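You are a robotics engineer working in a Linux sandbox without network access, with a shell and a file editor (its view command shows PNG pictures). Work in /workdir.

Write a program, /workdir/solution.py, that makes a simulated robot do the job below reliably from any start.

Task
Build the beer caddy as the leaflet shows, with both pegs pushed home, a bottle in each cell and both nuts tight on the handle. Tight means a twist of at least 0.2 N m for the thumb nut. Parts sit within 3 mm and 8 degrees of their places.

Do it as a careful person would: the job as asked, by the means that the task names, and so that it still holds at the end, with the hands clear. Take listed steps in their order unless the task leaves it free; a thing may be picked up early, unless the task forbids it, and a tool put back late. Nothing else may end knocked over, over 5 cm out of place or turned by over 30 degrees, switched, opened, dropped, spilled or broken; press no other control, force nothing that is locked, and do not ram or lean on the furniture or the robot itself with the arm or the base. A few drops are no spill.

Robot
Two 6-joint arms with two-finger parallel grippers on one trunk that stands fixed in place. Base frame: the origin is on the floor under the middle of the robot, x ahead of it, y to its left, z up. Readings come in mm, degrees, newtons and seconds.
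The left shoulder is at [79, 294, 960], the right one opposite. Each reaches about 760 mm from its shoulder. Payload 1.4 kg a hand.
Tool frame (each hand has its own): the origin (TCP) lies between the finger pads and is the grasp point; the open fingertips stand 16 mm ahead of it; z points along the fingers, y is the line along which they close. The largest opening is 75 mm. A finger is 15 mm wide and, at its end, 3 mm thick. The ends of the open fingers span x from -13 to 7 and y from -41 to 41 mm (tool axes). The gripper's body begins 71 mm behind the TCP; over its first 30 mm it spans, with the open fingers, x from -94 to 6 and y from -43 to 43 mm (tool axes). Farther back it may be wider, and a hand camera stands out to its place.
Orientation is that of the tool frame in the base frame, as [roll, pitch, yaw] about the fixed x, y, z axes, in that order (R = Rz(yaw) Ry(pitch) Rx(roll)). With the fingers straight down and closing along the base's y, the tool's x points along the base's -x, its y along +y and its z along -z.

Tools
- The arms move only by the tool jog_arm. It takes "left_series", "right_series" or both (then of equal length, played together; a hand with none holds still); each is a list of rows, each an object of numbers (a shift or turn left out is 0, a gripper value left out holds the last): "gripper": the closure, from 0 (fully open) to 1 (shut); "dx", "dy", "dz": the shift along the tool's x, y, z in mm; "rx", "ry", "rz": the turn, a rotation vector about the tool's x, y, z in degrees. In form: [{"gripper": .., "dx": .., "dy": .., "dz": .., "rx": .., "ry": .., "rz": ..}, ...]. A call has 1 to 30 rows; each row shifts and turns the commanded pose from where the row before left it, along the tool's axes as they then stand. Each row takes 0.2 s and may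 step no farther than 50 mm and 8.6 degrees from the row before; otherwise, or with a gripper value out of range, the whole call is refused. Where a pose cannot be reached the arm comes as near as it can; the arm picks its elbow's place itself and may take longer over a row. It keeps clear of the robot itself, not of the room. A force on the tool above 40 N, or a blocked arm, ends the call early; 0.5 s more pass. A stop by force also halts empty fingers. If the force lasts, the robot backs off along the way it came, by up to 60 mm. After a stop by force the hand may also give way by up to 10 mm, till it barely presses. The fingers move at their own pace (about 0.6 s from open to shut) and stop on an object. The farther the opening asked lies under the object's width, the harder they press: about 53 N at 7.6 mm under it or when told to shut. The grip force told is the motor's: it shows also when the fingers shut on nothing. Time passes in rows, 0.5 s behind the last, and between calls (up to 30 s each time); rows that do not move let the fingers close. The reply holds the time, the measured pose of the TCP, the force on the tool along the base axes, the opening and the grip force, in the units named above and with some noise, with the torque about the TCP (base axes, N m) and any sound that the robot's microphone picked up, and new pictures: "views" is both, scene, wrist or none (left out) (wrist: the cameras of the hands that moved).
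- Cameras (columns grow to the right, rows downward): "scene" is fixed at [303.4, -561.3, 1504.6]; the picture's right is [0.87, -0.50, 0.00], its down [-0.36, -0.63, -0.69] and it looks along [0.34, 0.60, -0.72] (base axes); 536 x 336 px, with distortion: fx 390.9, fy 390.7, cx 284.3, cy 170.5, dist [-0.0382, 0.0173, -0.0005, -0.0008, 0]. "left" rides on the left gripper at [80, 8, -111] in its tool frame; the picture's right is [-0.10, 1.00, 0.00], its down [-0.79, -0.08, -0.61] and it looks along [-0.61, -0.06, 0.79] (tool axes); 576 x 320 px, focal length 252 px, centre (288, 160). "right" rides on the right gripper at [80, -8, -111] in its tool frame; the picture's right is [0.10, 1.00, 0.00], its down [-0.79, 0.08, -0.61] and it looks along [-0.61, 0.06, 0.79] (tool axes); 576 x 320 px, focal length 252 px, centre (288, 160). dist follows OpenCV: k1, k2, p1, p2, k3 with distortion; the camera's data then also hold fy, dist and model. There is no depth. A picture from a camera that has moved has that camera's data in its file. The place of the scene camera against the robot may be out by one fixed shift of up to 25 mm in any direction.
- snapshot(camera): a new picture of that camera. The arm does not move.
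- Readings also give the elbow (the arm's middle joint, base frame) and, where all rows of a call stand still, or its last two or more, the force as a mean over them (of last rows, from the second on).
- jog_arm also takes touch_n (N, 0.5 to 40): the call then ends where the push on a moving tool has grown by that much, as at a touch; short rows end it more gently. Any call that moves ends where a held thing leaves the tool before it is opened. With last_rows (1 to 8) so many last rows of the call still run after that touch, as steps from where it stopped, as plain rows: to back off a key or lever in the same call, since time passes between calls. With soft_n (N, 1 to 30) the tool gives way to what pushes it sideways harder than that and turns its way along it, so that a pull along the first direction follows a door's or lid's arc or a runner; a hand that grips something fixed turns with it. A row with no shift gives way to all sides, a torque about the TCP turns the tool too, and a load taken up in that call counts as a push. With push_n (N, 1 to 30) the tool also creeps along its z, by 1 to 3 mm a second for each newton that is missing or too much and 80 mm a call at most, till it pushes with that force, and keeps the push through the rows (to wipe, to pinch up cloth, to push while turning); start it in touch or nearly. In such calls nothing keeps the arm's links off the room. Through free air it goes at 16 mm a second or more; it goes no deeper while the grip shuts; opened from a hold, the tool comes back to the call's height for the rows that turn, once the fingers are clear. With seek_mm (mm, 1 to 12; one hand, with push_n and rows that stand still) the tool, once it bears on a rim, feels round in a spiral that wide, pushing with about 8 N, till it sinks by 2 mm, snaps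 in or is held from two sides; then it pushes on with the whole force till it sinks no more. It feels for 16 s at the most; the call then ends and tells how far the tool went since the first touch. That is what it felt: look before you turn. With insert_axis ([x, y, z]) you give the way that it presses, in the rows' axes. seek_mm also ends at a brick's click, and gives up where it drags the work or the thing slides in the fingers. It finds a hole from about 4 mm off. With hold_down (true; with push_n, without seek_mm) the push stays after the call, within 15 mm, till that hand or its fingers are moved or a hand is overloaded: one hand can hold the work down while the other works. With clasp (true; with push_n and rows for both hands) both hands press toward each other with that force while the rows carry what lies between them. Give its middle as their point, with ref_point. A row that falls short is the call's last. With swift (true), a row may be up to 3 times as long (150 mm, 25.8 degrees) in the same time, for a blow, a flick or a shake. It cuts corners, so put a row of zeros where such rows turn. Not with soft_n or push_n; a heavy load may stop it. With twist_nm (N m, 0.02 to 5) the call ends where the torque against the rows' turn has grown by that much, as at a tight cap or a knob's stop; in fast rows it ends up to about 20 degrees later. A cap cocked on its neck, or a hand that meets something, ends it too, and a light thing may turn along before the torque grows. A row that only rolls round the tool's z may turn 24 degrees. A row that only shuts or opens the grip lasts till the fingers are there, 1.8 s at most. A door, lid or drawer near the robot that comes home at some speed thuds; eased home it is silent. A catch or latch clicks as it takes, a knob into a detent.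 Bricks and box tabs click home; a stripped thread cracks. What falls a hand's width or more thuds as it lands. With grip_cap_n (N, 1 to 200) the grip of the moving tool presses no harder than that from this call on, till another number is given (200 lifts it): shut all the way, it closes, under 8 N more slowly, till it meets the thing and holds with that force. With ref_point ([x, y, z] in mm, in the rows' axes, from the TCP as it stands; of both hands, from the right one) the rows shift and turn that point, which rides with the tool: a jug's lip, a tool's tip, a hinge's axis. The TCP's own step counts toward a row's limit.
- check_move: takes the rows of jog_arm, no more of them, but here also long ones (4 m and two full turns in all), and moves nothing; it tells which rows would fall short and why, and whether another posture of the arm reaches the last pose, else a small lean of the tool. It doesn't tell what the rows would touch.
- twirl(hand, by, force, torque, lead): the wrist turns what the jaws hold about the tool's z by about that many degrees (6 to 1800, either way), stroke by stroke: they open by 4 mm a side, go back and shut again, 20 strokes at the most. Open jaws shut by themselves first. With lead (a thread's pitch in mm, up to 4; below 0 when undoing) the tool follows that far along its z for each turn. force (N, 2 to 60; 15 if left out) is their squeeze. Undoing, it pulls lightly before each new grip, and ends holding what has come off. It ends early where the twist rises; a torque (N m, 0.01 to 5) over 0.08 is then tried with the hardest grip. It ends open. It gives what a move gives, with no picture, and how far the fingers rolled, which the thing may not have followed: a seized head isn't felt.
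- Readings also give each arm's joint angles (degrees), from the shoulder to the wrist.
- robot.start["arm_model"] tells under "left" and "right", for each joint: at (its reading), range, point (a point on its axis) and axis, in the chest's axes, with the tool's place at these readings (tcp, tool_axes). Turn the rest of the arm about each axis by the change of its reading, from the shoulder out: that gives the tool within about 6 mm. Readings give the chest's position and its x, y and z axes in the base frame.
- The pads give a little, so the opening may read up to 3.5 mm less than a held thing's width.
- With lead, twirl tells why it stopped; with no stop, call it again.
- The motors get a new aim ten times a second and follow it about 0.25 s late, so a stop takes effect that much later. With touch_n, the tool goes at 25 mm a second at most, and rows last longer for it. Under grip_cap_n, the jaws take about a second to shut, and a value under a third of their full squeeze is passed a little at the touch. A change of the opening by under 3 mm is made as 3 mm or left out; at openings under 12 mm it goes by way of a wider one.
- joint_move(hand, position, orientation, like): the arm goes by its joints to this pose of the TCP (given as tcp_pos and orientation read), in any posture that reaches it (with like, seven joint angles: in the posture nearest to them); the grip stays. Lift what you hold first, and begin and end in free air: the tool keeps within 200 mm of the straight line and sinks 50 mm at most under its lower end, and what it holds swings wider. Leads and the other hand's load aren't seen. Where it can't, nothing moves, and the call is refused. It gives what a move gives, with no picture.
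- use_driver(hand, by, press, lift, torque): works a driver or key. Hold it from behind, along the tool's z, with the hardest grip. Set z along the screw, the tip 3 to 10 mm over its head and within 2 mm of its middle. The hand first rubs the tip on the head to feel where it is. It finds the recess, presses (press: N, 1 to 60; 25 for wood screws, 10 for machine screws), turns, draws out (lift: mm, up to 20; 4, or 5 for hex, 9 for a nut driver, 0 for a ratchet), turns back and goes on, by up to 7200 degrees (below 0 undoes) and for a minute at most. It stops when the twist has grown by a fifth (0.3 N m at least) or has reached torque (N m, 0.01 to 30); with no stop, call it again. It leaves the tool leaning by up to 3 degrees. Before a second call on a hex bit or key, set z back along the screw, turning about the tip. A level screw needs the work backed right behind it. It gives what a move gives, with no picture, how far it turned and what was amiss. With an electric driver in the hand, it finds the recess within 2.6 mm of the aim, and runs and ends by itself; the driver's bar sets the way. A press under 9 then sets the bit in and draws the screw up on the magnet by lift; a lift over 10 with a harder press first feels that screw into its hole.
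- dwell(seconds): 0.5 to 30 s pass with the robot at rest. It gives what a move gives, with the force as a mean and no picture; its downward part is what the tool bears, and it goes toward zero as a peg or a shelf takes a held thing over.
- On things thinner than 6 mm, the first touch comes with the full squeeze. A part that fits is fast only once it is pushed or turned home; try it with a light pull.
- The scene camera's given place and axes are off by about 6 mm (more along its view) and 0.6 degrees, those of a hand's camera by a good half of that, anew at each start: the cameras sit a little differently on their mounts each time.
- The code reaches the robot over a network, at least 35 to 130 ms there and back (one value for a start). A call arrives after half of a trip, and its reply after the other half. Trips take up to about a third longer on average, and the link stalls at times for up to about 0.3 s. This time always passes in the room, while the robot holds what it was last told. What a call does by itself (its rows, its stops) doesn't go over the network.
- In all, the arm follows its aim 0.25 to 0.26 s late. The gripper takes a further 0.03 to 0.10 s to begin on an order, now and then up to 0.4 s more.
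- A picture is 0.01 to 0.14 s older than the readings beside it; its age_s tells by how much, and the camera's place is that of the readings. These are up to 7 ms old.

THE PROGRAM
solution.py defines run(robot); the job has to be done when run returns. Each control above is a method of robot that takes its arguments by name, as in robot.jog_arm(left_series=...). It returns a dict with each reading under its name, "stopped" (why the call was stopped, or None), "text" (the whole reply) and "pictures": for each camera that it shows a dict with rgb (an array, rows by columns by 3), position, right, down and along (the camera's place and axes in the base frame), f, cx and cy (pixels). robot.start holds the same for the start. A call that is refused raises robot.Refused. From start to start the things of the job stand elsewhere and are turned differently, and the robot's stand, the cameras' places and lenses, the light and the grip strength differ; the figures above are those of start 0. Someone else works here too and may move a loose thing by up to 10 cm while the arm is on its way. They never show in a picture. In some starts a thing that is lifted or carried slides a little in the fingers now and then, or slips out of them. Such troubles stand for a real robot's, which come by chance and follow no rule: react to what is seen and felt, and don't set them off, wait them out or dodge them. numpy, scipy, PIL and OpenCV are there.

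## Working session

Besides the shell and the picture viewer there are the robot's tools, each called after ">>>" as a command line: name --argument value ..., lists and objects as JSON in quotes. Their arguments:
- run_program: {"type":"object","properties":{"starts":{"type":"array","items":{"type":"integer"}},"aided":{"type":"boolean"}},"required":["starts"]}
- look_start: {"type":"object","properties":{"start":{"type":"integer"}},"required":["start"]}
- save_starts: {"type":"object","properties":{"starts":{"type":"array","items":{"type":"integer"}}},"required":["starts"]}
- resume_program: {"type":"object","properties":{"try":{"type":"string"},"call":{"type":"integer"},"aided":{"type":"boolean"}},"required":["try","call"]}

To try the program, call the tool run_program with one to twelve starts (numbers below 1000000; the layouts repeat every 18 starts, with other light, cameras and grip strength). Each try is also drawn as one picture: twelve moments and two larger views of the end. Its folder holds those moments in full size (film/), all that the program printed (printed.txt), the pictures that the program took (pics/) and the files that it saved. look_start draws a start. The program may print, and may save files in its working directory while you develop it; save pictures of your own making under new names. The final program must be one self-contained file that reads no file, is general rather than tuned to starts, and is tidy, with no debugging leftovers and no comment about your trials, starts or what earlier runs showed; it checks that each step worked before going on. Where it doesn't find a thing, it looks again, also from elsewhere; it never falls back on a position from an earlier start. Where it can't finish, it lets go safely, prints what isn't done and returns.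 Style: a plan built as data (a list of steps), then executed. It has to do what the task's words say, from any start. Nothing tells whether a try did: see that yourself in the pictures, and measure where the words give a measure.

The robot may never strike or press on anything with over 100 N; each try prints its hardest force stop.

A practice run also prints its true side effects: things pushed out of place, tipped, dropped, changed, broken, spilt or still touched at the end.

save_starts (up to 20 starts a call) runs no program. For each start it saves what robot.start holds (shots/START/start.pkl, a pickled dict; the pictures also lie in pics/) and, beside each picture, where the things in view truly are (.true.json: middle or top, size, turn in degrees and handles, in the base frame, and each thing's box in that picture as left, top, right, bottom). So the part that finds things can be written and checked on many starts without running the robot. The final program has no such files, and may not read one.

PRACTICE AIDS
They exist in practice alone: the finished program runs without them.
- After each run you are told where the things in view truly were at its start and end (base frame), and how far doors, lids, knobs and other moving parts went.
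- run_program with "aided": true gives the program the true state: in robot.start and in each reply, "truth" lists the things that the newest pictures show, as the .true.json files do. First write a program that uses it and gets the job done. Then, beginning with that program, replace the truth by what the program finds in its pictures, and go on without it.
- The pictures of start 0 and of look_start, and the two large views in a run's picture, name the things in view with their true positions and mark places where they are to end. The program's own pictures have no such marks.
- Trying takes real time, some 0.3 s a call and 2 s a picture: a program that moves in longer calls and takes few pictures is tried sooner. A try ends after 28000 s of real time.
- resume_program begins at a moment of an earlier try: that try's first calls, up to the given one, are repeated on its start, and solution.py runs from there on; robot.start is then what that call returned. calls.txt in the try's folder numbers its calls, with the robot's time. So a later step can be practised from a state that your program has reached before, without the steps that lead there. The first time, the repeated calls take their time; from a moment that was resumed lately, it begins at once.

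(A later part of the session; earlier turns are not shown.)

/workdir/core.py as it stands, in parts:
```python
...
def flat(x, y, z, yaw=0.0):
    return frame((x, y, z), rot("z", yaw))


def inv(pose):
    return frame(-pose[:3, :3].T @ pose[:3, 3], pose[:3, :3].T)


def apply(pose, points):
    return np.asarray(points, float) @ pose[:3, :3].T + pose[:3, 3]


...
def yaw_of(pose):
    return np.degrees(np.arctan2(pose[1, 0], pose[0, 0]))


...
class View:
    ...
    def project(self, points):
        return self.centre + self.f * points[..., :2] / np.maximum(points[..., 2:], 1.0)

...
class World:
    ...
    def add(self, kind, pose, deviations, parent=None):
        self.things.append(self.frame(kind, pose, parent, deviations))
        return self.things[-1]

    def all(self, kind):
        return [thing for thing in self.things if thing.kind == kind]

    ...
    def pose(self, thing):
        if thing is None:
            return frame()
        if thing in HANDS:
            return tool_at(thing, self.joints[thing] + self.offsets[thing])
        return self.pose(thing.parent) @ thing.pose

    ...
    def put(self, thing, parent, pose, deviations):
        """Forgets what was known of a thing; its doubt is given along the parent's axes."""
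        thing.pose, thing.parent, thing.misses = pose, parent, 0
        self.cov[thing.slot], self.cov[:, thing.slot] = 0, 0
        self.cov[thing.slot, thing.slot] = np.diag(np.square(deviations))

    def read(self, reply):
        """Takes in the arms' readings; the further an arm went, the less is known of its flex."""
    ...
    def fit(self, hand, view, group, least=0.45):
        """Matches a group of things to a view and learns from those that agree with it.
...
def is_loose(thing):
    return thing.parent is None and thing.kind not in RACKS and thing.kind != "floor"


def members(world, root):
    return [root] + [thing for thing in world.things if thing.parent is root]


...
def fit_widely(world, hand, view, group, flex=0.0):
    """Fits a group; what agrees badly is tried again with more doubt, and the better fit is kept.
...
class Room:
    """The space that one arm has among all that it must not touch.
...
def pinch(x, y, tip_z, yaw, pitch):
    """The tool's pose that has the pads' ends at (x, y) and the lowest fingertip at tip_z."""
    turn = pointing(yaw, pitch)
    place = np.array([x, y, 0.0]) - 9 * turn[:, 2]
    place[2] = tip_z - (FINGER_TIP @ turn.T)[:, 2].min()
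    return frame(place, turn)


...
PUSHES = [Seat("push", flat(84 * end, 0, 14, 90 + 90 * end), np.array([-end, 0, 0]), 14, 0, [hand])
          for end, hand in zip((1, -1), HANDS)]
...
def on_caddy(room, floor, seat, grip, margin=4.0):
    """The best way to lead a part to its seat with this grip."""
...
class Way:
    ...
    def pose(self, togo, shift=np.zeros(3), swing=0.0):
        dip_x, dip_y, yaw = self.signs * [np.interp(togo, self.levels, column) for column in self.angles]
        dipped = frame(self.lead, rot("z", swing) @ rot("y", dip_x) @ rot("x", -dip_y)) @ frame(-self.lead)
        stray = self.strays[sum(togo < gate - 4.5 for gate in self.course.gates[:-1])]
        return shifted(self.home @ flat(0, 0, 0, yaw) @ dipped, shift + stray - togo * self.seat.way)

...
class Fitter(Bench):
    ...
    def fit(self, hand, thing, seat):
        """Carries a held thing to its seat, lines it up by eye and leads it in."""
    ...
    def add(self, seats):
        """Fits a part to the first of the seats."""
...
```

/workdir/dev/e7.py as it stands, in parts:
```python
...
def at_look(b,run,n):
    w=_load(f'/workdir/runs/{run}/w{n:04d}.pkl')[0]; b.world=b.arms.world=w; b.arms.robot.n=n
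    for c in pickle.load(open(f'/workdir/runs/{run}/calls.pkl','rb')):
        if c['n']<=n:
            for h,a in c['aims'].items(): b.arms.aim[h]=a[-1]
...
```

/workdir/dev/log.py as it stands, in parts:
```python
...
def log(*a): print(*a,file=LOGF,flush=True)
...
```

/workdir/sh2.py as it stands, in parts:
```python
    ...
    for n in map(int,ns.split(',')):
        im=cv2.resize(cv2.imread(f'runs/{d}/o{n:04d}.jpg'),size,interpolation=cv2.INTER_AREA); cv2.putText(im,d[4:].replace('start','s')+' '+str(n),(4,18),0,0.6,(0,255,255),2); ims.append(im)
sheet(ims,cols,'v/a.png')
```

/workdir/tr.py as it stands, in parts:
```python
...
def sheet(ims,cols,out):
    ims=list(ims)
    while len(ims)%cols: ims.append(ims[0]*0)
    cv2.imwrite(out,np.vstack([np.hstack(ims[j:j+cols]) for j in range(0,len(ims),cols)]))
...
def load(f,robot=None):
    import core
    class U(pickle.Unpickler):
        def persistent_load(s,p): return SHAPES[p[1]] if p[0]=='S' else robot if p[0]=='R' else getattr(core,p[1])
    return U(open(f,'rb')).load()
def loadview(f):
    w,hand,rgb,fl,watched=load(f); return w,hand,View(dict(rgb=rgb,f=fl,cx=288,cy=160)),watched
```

```bash
cd /workdir && python - <<'E'
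import glob,re,numpy as np,collections
R=collections.defaultdict(list)
for f in sorted(glob.glob('runs/03[24]_start*/log.txt')):
    cur=[];kind=None
    for l in open(f):
        m=re.match(r'\s+check (.*) (left|right) ([\d.]+) (\d+) \[(.*)\]',l)
        if m: 
            kind=m[1]; cur.append((float(m[3]),float(m[4]),np.array(m[5].split(),float)))
        elif cur and not l.startswith(('   look','      move')):
            R[kind].append((f[5:-8],cur,l.startswith('TROUBLE'))); cur=[]
for k,v in R.items():
    ok=[c for f,c,t in v if not t and len(c)==2]
    m=[np.average([x[0] for x in c],weights=[x[1]+1e-6 for x in c]) for c in ok]
    print(k,len(v),len(ok),'mean agr pct',np.percentile(m,[0,5,15,50]).round(2),'outline',np.percentile([sum(x[1] for x in c) for c in ok],[0,10,50]),'dz',np.percentile([c[-1][2][2] for c in ok],[0,10,50,90,100]).round(1))
    seen=set()
    for f,c,t in v:
        if len(c)>2 and (f,t) not in seen: seen.add((f,t)); print('    ',f,t,' '.join('%.2f/%d'%x[:2] for x in c),c[-1][2])
E
```

```text
end board 40 40 mean agr pct [0.78 0.78 0.82 0.85] outline [ 88. 100. 136.] dz [-0.4 -0.1  0.1  0.5  0.6]
peg 76 53 mean agr pct [0.48 0.51 0.54 0.63] outline [13.  25.4 37. ] dz [-1.9 -1.4 -1.   0.4  0.9]
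     032_start1 False 0.32/22 0.00/0 0.59/33 0.00/0 0.73/34 [-0.34  0.09 -0.81]
     032_start2 False 0.32/11 0.00/0 0.66/27 0.00/0 0.53/34 [-0.37 -0.06 -0.57]
     032_start3 False 0.34/26 0.00/0 0.36/28 0.54/18 0.00/0 0.00/0 0.00/0 0.81/33 [-0.31  0.13 -0.1 ]
     032_start4 False 0.32/22 0.00/0 0.50/32 0.00/0 0.58/28 [-0.91  0.   -0.8 ]
     032_start5 False 0.69/12 0.00/0 0.50/9 0.86/8 [-13.38   0.47   0.46]
     032_start7 False 0.31/20 0.00/0 0.49/33 0.00/0 0.50/36 [-0.62  0.01  0.42]
     032_start8 False 0.46/22 0.00/0 0.57/22 0.00/0 0.90/32 [-0.08 -0.31 -0.07]
     034_start0 False 0.31/25 0.00/0 0.51/29 0.00/0 0.48/32 [-0.18 -0.13  0.23]
     034_start10 False 0.00/0 0.43/21 0.79/9 [ 0.05 -0.2   0.03]
     034_start12 False 0.38/22 0.00/0 0.32/37 0.49/15 0.00/0 0.00/0 0.00/0 [ 0.54  1.07 -0.41]
     034_start13 False 0.33/22 0.00/0 0.53/35 0.00/0 0.49/31 [-0.15 -0.24  0.18]
     034_start14 False 0.20/16 0.00/0 0.41/25 0.44/25 0.62/21 0.00/0 0.00/0 0.00/0 0.70/24 [ 0.03  0.19 -0.15]
     034_start15 False 0.28/21 0.00/0 0.41/35 0.64/29 0.00/0 0.00/0 0.00/0 0.81/19 [0.23 0.39 0.24]
     034_start16 False 0.44/21 0.00/0 0.57/37 0.00/0 0.48/34 [ 0.34 -0.4   0.26]
     034_start17 False 0.42/8 0.00/0 0.26/24 0.00/0 0.67/18 0.00/0 0.87/11 [ 0.17  0.37 -0.48]
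     034_start21 False 0.34/17 0.00/0 0.42/34 0.00/0 0.59/42 0.00/0 0.00/0 0.66/14 [ 0.05 -0.4   0.1 ]
     034_start6 False 0.52/14 0.00/0 0.61/19 0.00/0 0.58/26 [-0.2  -0.25 -0.4 ]
     034_start9 False 0.21/13 0.00/0 0.58/22 0.00/0 0.52/34 [-0.1  -0.57  0.88]
slat 36 36 mean agr pct [0.69 0.69 0.73 0.82] outline [40. 42. 75.] dz [-0.8 -0.5 -0.1  0.3  1.7]
notched divider 18 14 mean agr pct [0.61 0.63 0.81 0.86] outline [29.  31.3 34.5] dz [-0.6 -0.5 -0.2  0.2  0.7]
     032_start1 False 0.75/10 0.84/20 0.74/26 0.67/25 0.77/33 0.65/22 [ 0.31 -0.06 -2.41]
     034_start0 False 0.00/0 0.13/38 0.45/7 0.29/32 0.48/24 [-0.55 -0.15  1.43]
     034_start13 True 0.00/0 0.09/34 0.74/5 0.12/34 0.39/11 0.13/40 [-0.08 -0.03  2.96]
     034_start21 True 0.00/0 0.11/39 0.77/6 0.36/54 0.31/39 0.17/40 [0.01 0.01 0.72]
forked divider 15 15 mean agr pct [0.48 0.49 0.56 0.7 ] outline [10. 18. 32.] dz [-0.4 -0.3  0.   0.4  0.4]
bottle 63 59 mean agr pct [0.64 0.66 0.67 0.73] outline [44.  59.8 90. ] dz [-0.8 -0.4 -0.1  0.2  0.4]
     034_start16 True 0.69/39 0.52/16 0.68/45 0.29/56 0.80/33 0.12/48 [ 0.06  0.96 -5.03]
handle 14 14 mean agr pct [0.74 0.75 0.75 0.79] outline [112.  116.5 146. ] dz [0.6 0.6 0.8 0.9 1. ]
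nut 60 59 mean agr pct [0.57 0.61 0.67 0.77] outline [22.  29.6 40. ] dz [0.1 0.5 1.2 6.7 7.1]
     032_start8 False 0.71/7 0.30/20 0.64/7 [-0.58 -0.47  0.88]
```

```bash
cd /workdir && for s in 14 15 12 9; do grep -B1 "check peg" runs/034_start$s/log.txt | grep -A1 "look" | tail -18 | grep -B1 -E "check peg .* 0\.[1-4]" | grep look | awk '{printf "%s ",$2}'; echo; done; cat > u11.py <<'E'
from tr import *
import sys
ims=[]
for a in sys.argv[2:]:
    d,ns=a.split(':')
    for n in map(int,ns.split(',')):
        w,hand,view,watched=loadview(f'runs/{d}/w{n:04d}.pkl')
        t=watched[0]; c=view.project(apply(inv(w.pose(w.camera[hand])),apply(w.pose(t),eval(sys.argv[1])))[None])[0]
        o=cv2.imread(f'runs/{d}/o{n:04d}.jpg'); x,y=int(863-c[0]*1.5),int(479-c[1]*1.5)
        o=np.pad(o,((70,70),(70,70),(0,0))); im=cv2.resize(o[y:y+140,x:x+140],(420,420),interpolation=cv2.INTER_CUBIC); cv2.putText(im,f'{d} {n} {hand}',(4,18),0,0.6,(0,255,255),2); ims.append(im)
sheet(ims,4,'v/a.png')
E
```

```text
298 301 304 307 308 310 312 
338 341 349 
354 357 359 368 
208 322 
```

```bash
cd /workdir && OMP_NUM_THREADS=1 python u11.py "(-19,0,0)" 034_start14:298,301,304,307 034_start15:338,341 034_start12:354,357
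```

```text
(no output)
```

View /workdir/v/a.png

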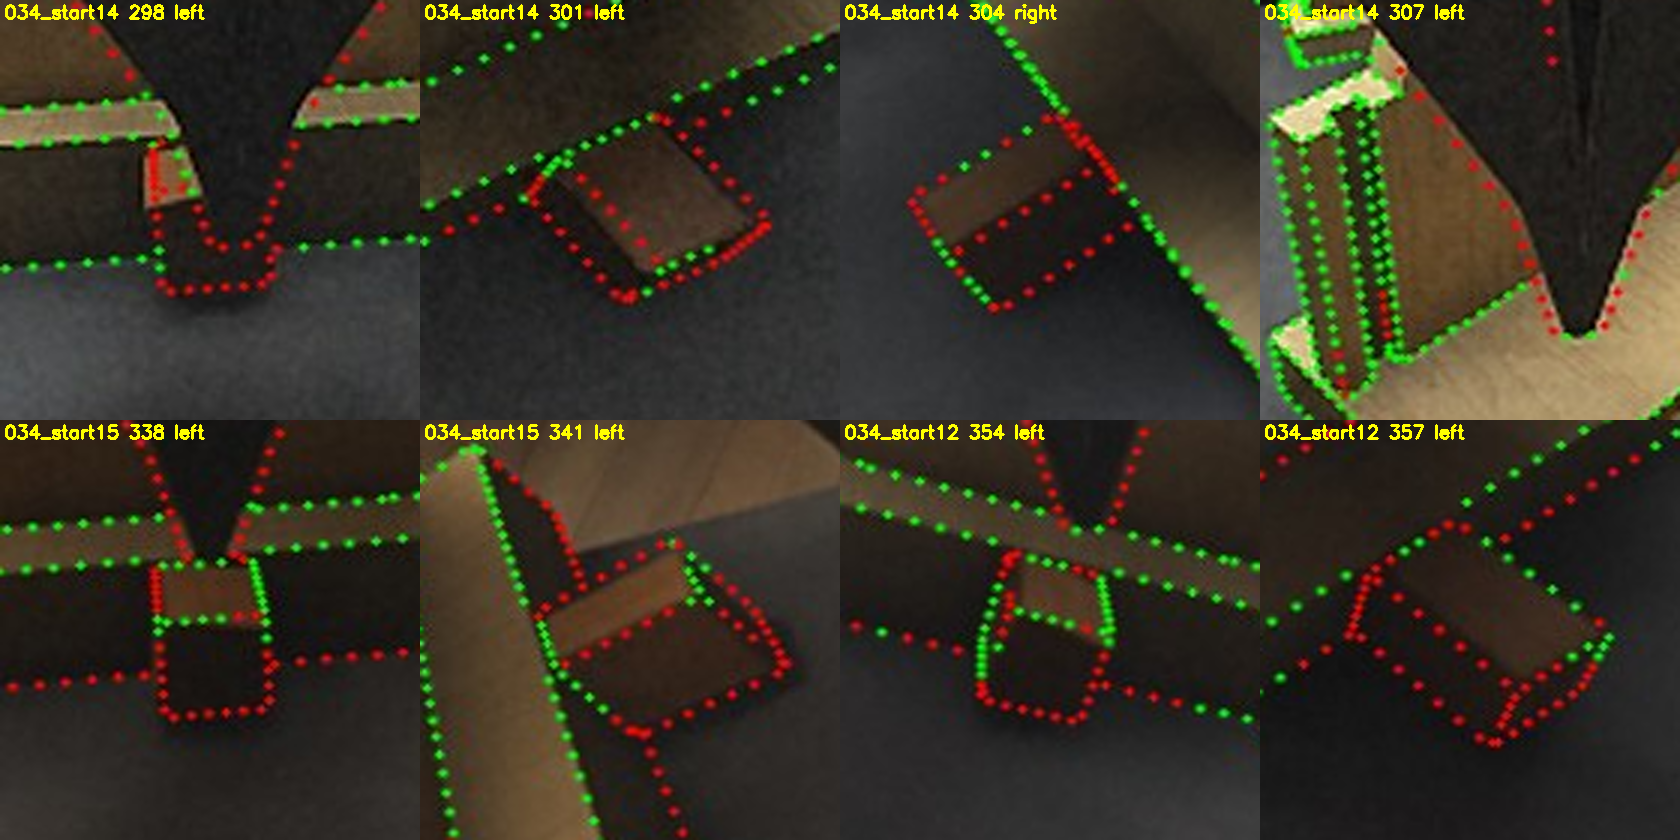

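```bash
cd /workdir && cat > u12.py <<'E'
from tr import *
import sys,re
for run in sys.argv[1:]:
    L=open(f'runs/{run}/log.txt').read().split('\n'); out=[]
    for i,l in enumerate(L):
        if re.match(r'\s+check peg',l) and L[i-1].startswith('   look'):
            n=int(L[i-1].split()[1])
            try: w,hand,view,watched=loadview(f'runs/{run}/w{n:04d}.pkl')
            except FileNotFoundError: continue
            t=watched[0]; fl=w.all('floor')[0]
            fit_widely(w,hand,view,[x for x in w.things if x is not t and not is_loose(x)],0.17)
            w.put(t,fl,flat(*t.pose[:3,3],round(yaw_of(t.pose)/180)*180),np.array([1.5,.3,.3,9,.7,.7]))
            a,o=w.fit(hand,view,[t]).get(t,(0,0))
            if a>0.5 and o>8: out.append(f'{n}{hand[0]} x{t.pose[0,3]:.0f} r{np.degrees(np.arcsin(t.pose[2,1]))*np.sign(t.pose[0,0]):+.0f} ({a:.2f})')
    print(run,' | '.join(out))
E
OMP_NUM_THREADS=1 python u12.py 034_start{0,6,9,10,12,13,14,15,16,17,21}
```

```text
034_start0 125r x-104 r-6 (0.73) | 142r x-85 r+16 (0.68) | 215r x-108 r+7 (0.66) | 244l x84 r-16 (0.60) | 246r x-84 r-13 (0.56)
034_start6 137r x-106 r-5 (0.65) | 158r x-84 r+11 (0.65) | 308r x-109 r-2 (0.68) | 338l x87 r-12 (0.65) | 341l x84 r-12 (0.74) | 343r x-84 r+5 (0.61)
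034_start9 189r x-103 r+1 (0.77) | 208r x-85 r+17 (0.71) | 294r x-105 r-6 (0.72) | 325l x84 r-9 (0.57) | 327r x-84 r+17 (0.66)
034_start10 152r x-109 r-6 (0.52) | 169r x-85 r+14 (0.50) | 171l x-84 r+9 (0.89) | 265r x-104 r-7 (0.58) | 304l x84 r-10 (0.78) | 306r x-84 r-8 (0.69)
034_start12 178r x-108 r-6 (0.62) | 218r x-84 r+9 (0.75) | 327r x-109 r-8 (0.58) | 368r x-84 r-11 (0.74)
034_start13 175r x-105 r+10 (0.73) | 193r x-84 r-11 (0.78) | 287r x-106 r+14 (0.71) | 336l x84 r+8 (0.55) | 338r x-84 r-12 (0.56)
034_start14 148r x-104 r-6 (0.56) | 165r x-84 r-12 (0.54) | 298l x86 r+12 (0.51) | 306l x84 r+10 (0.63) | 312r x-84 r-12 (0.80)
034_start15 151r x-104 r-1 (0.66) | 171r x-84 r+9 (0.65) | 311r x-103 r-4 (0.68) | 341l x85 r-19 (0.66) | 343r x84 r-5 (0.65) | 349r x-84 r-2 (0.81)
034_start16 137r x-106 r-6 (0.64) | 290r x-105 r-6 (0.62) | 319l x84 r-10 (0.56) | 322l x84 r-6 (0.55) | 324r x-84 r-12 (0.59)
034_start17 171r x-105 r+2 (0.78) | 190r x-85 r+10 (0.61) | 338r x-106 r-3 (0.67) | 372l x84 r-9 (0.79) | 374r x-84 r-3 (0.85)
034_start21 94l x-108 r-5 (0.68) | 95r x-108 r-9 (0.78) | 114l x-84 r-9 (0.65) | 115r x-83 r-11 (0.81) | 257r x-104 r-6 (0.62) | 303l x84 r+11 (0.52) | 307l x84 r+12 (0.64) | 311l x-84 r+9 (0.82)
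```

```bash
cd /workdir && cat m4.py | head -60; grep -h "== state.*step [1-5] " runs/034_start9/log.txt runs/034_start12/log.txt; sed -n 1,200p src/p1_geometry.py | grep -n -A12 "JOINT_LOW\|def pointing\|def joint_room" | head -70
```

```text
from mock import *
import traceback
def dump(o,f):
    class P(pickle.Pickler):
        def persistent_id(s,x):
            if isinstance(x,Shape): return ('S',[k for k,v in SHAPES.items() if v is x][0])
            if isinstance(x,type) and getattr(core,x.__name__,None) is x and x.__module__=='core': return ('C',x.__name__)
    with open(f,'wb') as h: P(h).dump(o)
if __name__=='__main__':
  for s in eval(sys.argv[1]):
    b=make(s,Builder); t=time.time(); out=''
    try:
        for i,st in enumerate(PLAN[:int(sys.argv[2])]):
            for k in range(3):
                try: st.action(b,seats_from(i)); break
                except Changed as e: b.ev.append('(%s)'%e)
            b.ev.append('[%d]'%i)
    except (Trouble,Changed) as e:
        tb=e.__traceback__; fr=[]; loc={}
        while tb: fr.append(tb.tb_frame.f_code.co_name); loc.update({k:v for k,v in tb.tb_frame.f_locals.items() if k in('start','goal','hand','opening','tools')}); tb=tb.tb_next
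        out='FAIL %s %s'%(e,'>'.join(fr[1:])); dump((b.world,loc,b.reserved),f'mk/{s}.pkl')
    print(s,'%.0fs cpu, %.0fs sim'%(time.time()-t,b.rows*.2),re.sub(r'\[\d+\] ','',' '.join(b.ev)).replace('bottle','b').replace('handle','h'),out,flush=True)
== state 132 t=280.1 step 1 True
== state 164 t=329.0 step 2 True
== state 208 t=377.5 step 3 True
== state 234 t=455.8 step 4 True
== state 327 t=584.5 step 5 True
== state 124 t=254.9 step 1 True
== state 151 t=292.9 step 2 True
== state 218 t=399.3 step 3 True
== state 265 t=515.7 step 4 True
== state 368 t=670.3 step 5 True
119:def pointing(yaw=0.0, pitch=0.0, roll=0.0):
120-    """Tool axes with the fingers down, then swung forward by pitch and turned by yaw."""
121-    return rot("z", yaw) @ rot("y", -pitch) @ rot("x", roll) @ np.diag([-1.0, 1.0, -1.0])
122-
123-
124-# ---------------------------------------------------------------- the arms' kinematics
125-
126:JOINT_LOW = np.array([-148.0, -88.0, 2.0, -88.0, 2.0, -118.0])
127-JOINT_HIGH = np.array([173.0, 118.0, 161.0, 88.0, 178.0, 118.0])
128-FLANGE_TO_TOOL = np.array([[0.0, 0.0, 1.0], [0.0, 1.0, 0.0], [-1.0, 0.0, 0.0]])
129-WRIST_TO_TCP = np.array([166.3, 0.0, -44.0])
130-UPPER_ARM, FOREARM, WRIST_LINK = 264.0, np.array([245.0, 0.0, 60.0]), 74.0
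131-
132-
133-def side_of(hand):
134-    return 1.0 if hand == "left" else -1.0
135-
136-
137-def other(hand):
138-    return HANDS[hand == "left"]
--
194:def joint_room(q):
195-    """Degrees that are left to the nearest joint stop or to a straight elbow."""
196:    room = np.minimum(q - JOINT_LOW, JOINT_HIGH - q)
197-    room[2] = min(room[2], (q[2] - 24.0) / 2)
198-    return room.min()
```

```bash
cd /workdir && cat > u13.py <<'E'
from tr import *
import core,sys,time
core.log=lambda *a:None
b,n=load(sys.argv[1]); w=b.world; F=w.pose(b.floor); print(F[:3,3],yaw_of(F),w.bench[:3,3])
caddy=members(w,b.floor); gone=caddy+[t for t in w.things if is_loose(t)]
for name,seat,hand in(('peg right',PUSHES[1],'right'),('far left',PUSHES[0],'left')):
  for x,dy in((400,-215),(400,-260),(450,-215),(450,-260),(500,-240)):
    row=[]
    for yaw in range(60,141,10):
        site=flat(x,w.bench[1,3]+dy,740,yaw)
        built=[(t.shape,site@inv(F)@w.pose(t)) for t in caddy if t.kind!='peg']
        room=Room(w,hand,30,ignore=gone,extra=built,loaded=False,others=())
        best=(np.inf,)
        for pitch in(-37,-33,-30,36,39,42,45):
            g=pinch(-24,0,-6,0 if pitch>0 else 180,pitch)
            h=on_caddy(room,site,seat._replace(entry=20),g)
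            best=min(best,(h.cost,pitch))
        row.append('%4.1f/%3d'%best if best[0]<99 else '   -    ')
    print(name,x,dy,*row)
E
OMP_NUM_THREADS=1 python u13.py $(ls runs/034_start9/s0*.pkl | sed -n 3p)
```

```text
[444.95  59.56 740.  ] 99.42469156740859 [451.74 274.61 740.04]
peg right 400 -215  1.2/ 42  1.2/ 42  1.3/ 42  1.6/-33  1.4/-33  1.3/-33  1.4/-33    -        -    
peg right 400 -260  1.4/ 42  1.3/ 42  1.3/ 42    -        -        -        -        -        -    
peg right 450 -215  1.2/ 42  1.2/ 42    -      1.5/-33  1.4/-33  1.4/-33    -        -        -    
peg right 450 -260  1.2/ 42  1.3/ 42    -        -        -      1.7/ 42    -        -        -    
peg right 500 -240  1.2/ 42    -        -        -      1.5/ 42    -        -        -        -    
far left 400 -215    -        -        -        -        -      1.4/ 42  1.6/ 42    -        -    
far left 400 -260  2.2/ 42    -        -        -        -      1.3/ 42  1.4/ 42    -        -    
far left 450 -215    -        -        -        -        -        -        -      1.3/ 42  1.6/ 42
far left 450 -260    -        -        -        -        -        -      1.4/ 45  1.2/ 42  1.2/ 42
far left 500 -240    -        -        -        -        -        -        -        -      1.1/ 42
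```

```bash
cd /workdir && grep -hE "NOTE|TEXT" runs/034_start*/log.txt | cut -c1-140 | sed -E 's/[0-9]+//' | sort | uniq -c | sort -rn | head; grep -E "push" runs/034_start9/log.txt | cut -c1-120; grep -h "slide (" runs/034_start{9,10,12,14,15}/log.txt | cut -c1-100; sed -n 1,80p mock.py
```

```text
    416    NOTE  stops so far 2
     27    NOTE  stops so far 1
      1    NOTE  right hand out of reach, approached as far as the arm can row 6 (row 6: the arm would meet the robot's body; short by 4.0 mm and
      1    NOTE  left hand out of reach, approached as far as the arm can row 2 (row 2: joint 4 at its end (1 is at the shoulder); short by 5.0 m
      push 1 [25.8] [1.  0.2 0.2]
      push 1 [18.61] [-0.2 -0.2 -0.4]
      push 1 [11.03] [ 0.   0.2 -0.1]
      push 1 [3.4] [-1.1 -0.2 -0.5]
      push 1 [-2.13] [-1.7 -1.4  0.1]
      push 1 [-2.74] [-1.2 -2.9  0.8]
      push 2 [-3.96] [ 1.4 -1.9 -1.6]
      push 3 [-7.91] [ 1.7 -1.8 -0.7]
      push 1 [26.28 22.86] [-1.1  0.4 -0.1] [ 1.1  0.2 -0.4]
      push 1 [20.47 17.09] [-1.2  0.   0.7] [ 2.7  0.6 -0.9]
      push 1 [14.82  9.8 ] [-0.6  0.8  1.1] [ 2.6  0.3 -0.7]
      push 1 [10.6   0.46] [-0.7 -0.4  0.2] [ 2.  -0.5 -1.1]
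      push 1 [ 5.84 -2.39] [-0.1  0.6 -0.1] [ 2.8 -0.7 -1.3]
      push 1 [ 0.57 -2.5 ] [-1.1 -0.3 -0.2] [ 2.4 -1.8 -0.9]
      push 1 [-3.1  -2.99] [0.  0.7 0.9] [-1.5 -1.8  0.4]
      push 1 [-4.04 -2.99] [-1.2  1.8  0.7] [ 3.6 -0.7 -0.9]
      push 2 [-4.   -3.48] [-2.4  2.4 -0.7] [ 4.  -1.7 -1.9]
      push 3 [-4.31 -3.98] [-2.5  2.4 -1.4] [ 1.1 -3.   0. ]
      push [-4.51 -3.48] [-0.6  2.7 -0.4] [ 2.8 -1.9 -0.9]
[83 186s] slide (array([437.,  67., 740.]), 102)
[208 378s] slide (array([424.,  37., 740.]), -159)
[220 428s] slide (array([424.,  57., 740.]), 129)
[23 63s] slide (array([419., 140., 740.]), 117)
[171 293s] slide (array([402., 163., 740.]), 30)
[207 385s] slide (array([402., 126., 740.]), 139)
[265 480s] slide (array([418., 135., 740.]), 93)
[84 188s] slide (array([396., 160., 740.]), 124)
[238 463s] slide (array([385.,  91., 740.]), 27)
[251 488s] slide (array([375.,  83., 740.]), 127)
[8 19s] slide (array([475.,  61., 740.]), 93)
[182 331s] slide (array([404.,  -4., 740.]), -175)
[194 358s] slide (array([360.,  -2., 740.]), 113)
[187 328s] slide (array([449., -60., 740.]), 11)
[252 465s] slide (array([350., -50., 740.]), 119)
from tr import *
import core,sys,time
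core.find_missing=lambda *a:None; core.log=lambda *a:None
def make(s,cls=None,verbose=False):
    cls=cls or Bench
    class R: start=pickle.load(open(f'/workdir/shots/{s}/start.pkl','rb'))
    class B(cls):
        rows=0; ev=[]
        def look(self,hand,watched=(),view=None): self.rows+=2; return {}
        def confirm(self,hand,thing): pass
        def check(self,*a): pass
        def turn_nut(self,*a): return True
        def slide(self,move):
            super().slide(move); F=self.world.pose(self.floor); self.ev.append('@%.0f,%.0f,%.0f'%(*F[:2,3],yaw_of(F)))
        def watch(self,hand,thing,way):
            self.doubt_of=lambda t,p,n=[1]:(n.pop() if n else 0,np.ones(6)); return super().watch(hand,thing,way)
        def grasp(self,move):
            self.width=HANDLING[move.thing.kind].width; self.ev.append(move.hand[0]+':'+move.thing.kind.split()[0]); return super().grasp(move)
    b=B(R); w=b.world; A=b.arms; b.ev=[]; tr=truth(s)
    w.bench=[T for n,T in tr if n=='slat rack'][0]
    stand=[T for n,T in tr if n=='divider stand'][0]
    for S,P in((SOUGHT[0],w.bench),(SOUGHT[2],stand)):
        r=w.add(S.members[0][0],P,EXACT)
        for k,*p in S.members[1:]: w.add(k,flat(*p),EXACT,r)
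    rnd=np.random.default_rng(s)
    for n,T in tr:
        if n in('floor','bottle','handle','peg','nut'): w.add(n,T@flat(0,0,0,180*(n=='peg')*rnd.integers(2)),EXACT)
    while missing(w):
        k=missing(w)[0].members[0][0]; P=w.bench@flat(*rnd.uniform([-60,-580],[330,-150]),0)
        if Solids([(t.shape,w.pose(t)) for t in w.things]).gaps(apply(P,skin(SHAPES[k],11.))).min()>35: w.add(k,P,EXACT)
    def steer(hand,way,pushes=None): return list(way),np.zeros(6)
    def send(aims,opening=None,**o):
        for h,a in aims.items():
            b.rows+=len(A.commands(h,a))+2; A.aim[h]=a[-1]
            if min(map(joint_room,a))<-3: b.ev.append('LIMIT%.0f'%min(map(joint_room,a)))
            w.joints[h]=a[-1]
            if opening is not None:
                w.opening[h]=opening or getattr(b,'width',0)
                for f,way in zip(w.fingers[h],(1,-1)): f.pose=frame((0,way*w.opening[h]/2,0))
    A.force=lambda h:0; A.steer=steer; A.send=send; A.picture=lambda h:None
    return b
def top(b,title=''):
    w=b.world; im=np.full((480,400,3),255,np.uint8); P=lambda p:np.c_[(p[:,0]-100)*.5,(500-p[:,1])*.5].astype(np.int32)
    for sh,T,c in [(sh,T,(225,225,255)) for sh,T in b.reserved]+[(t.shape,w.pose(t),(0,0,0)) for t in w.things]:
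        cv2.polylines(im,[cv2.convexHull(P(apply(T,sh.corners)))],True,c)
    cv2.putText(im,title,(5,20),0,0.7,(0,0,0),2); cv2.rectangle(im,(0,0),(399,479),(0,0,0),1)
    return im
```

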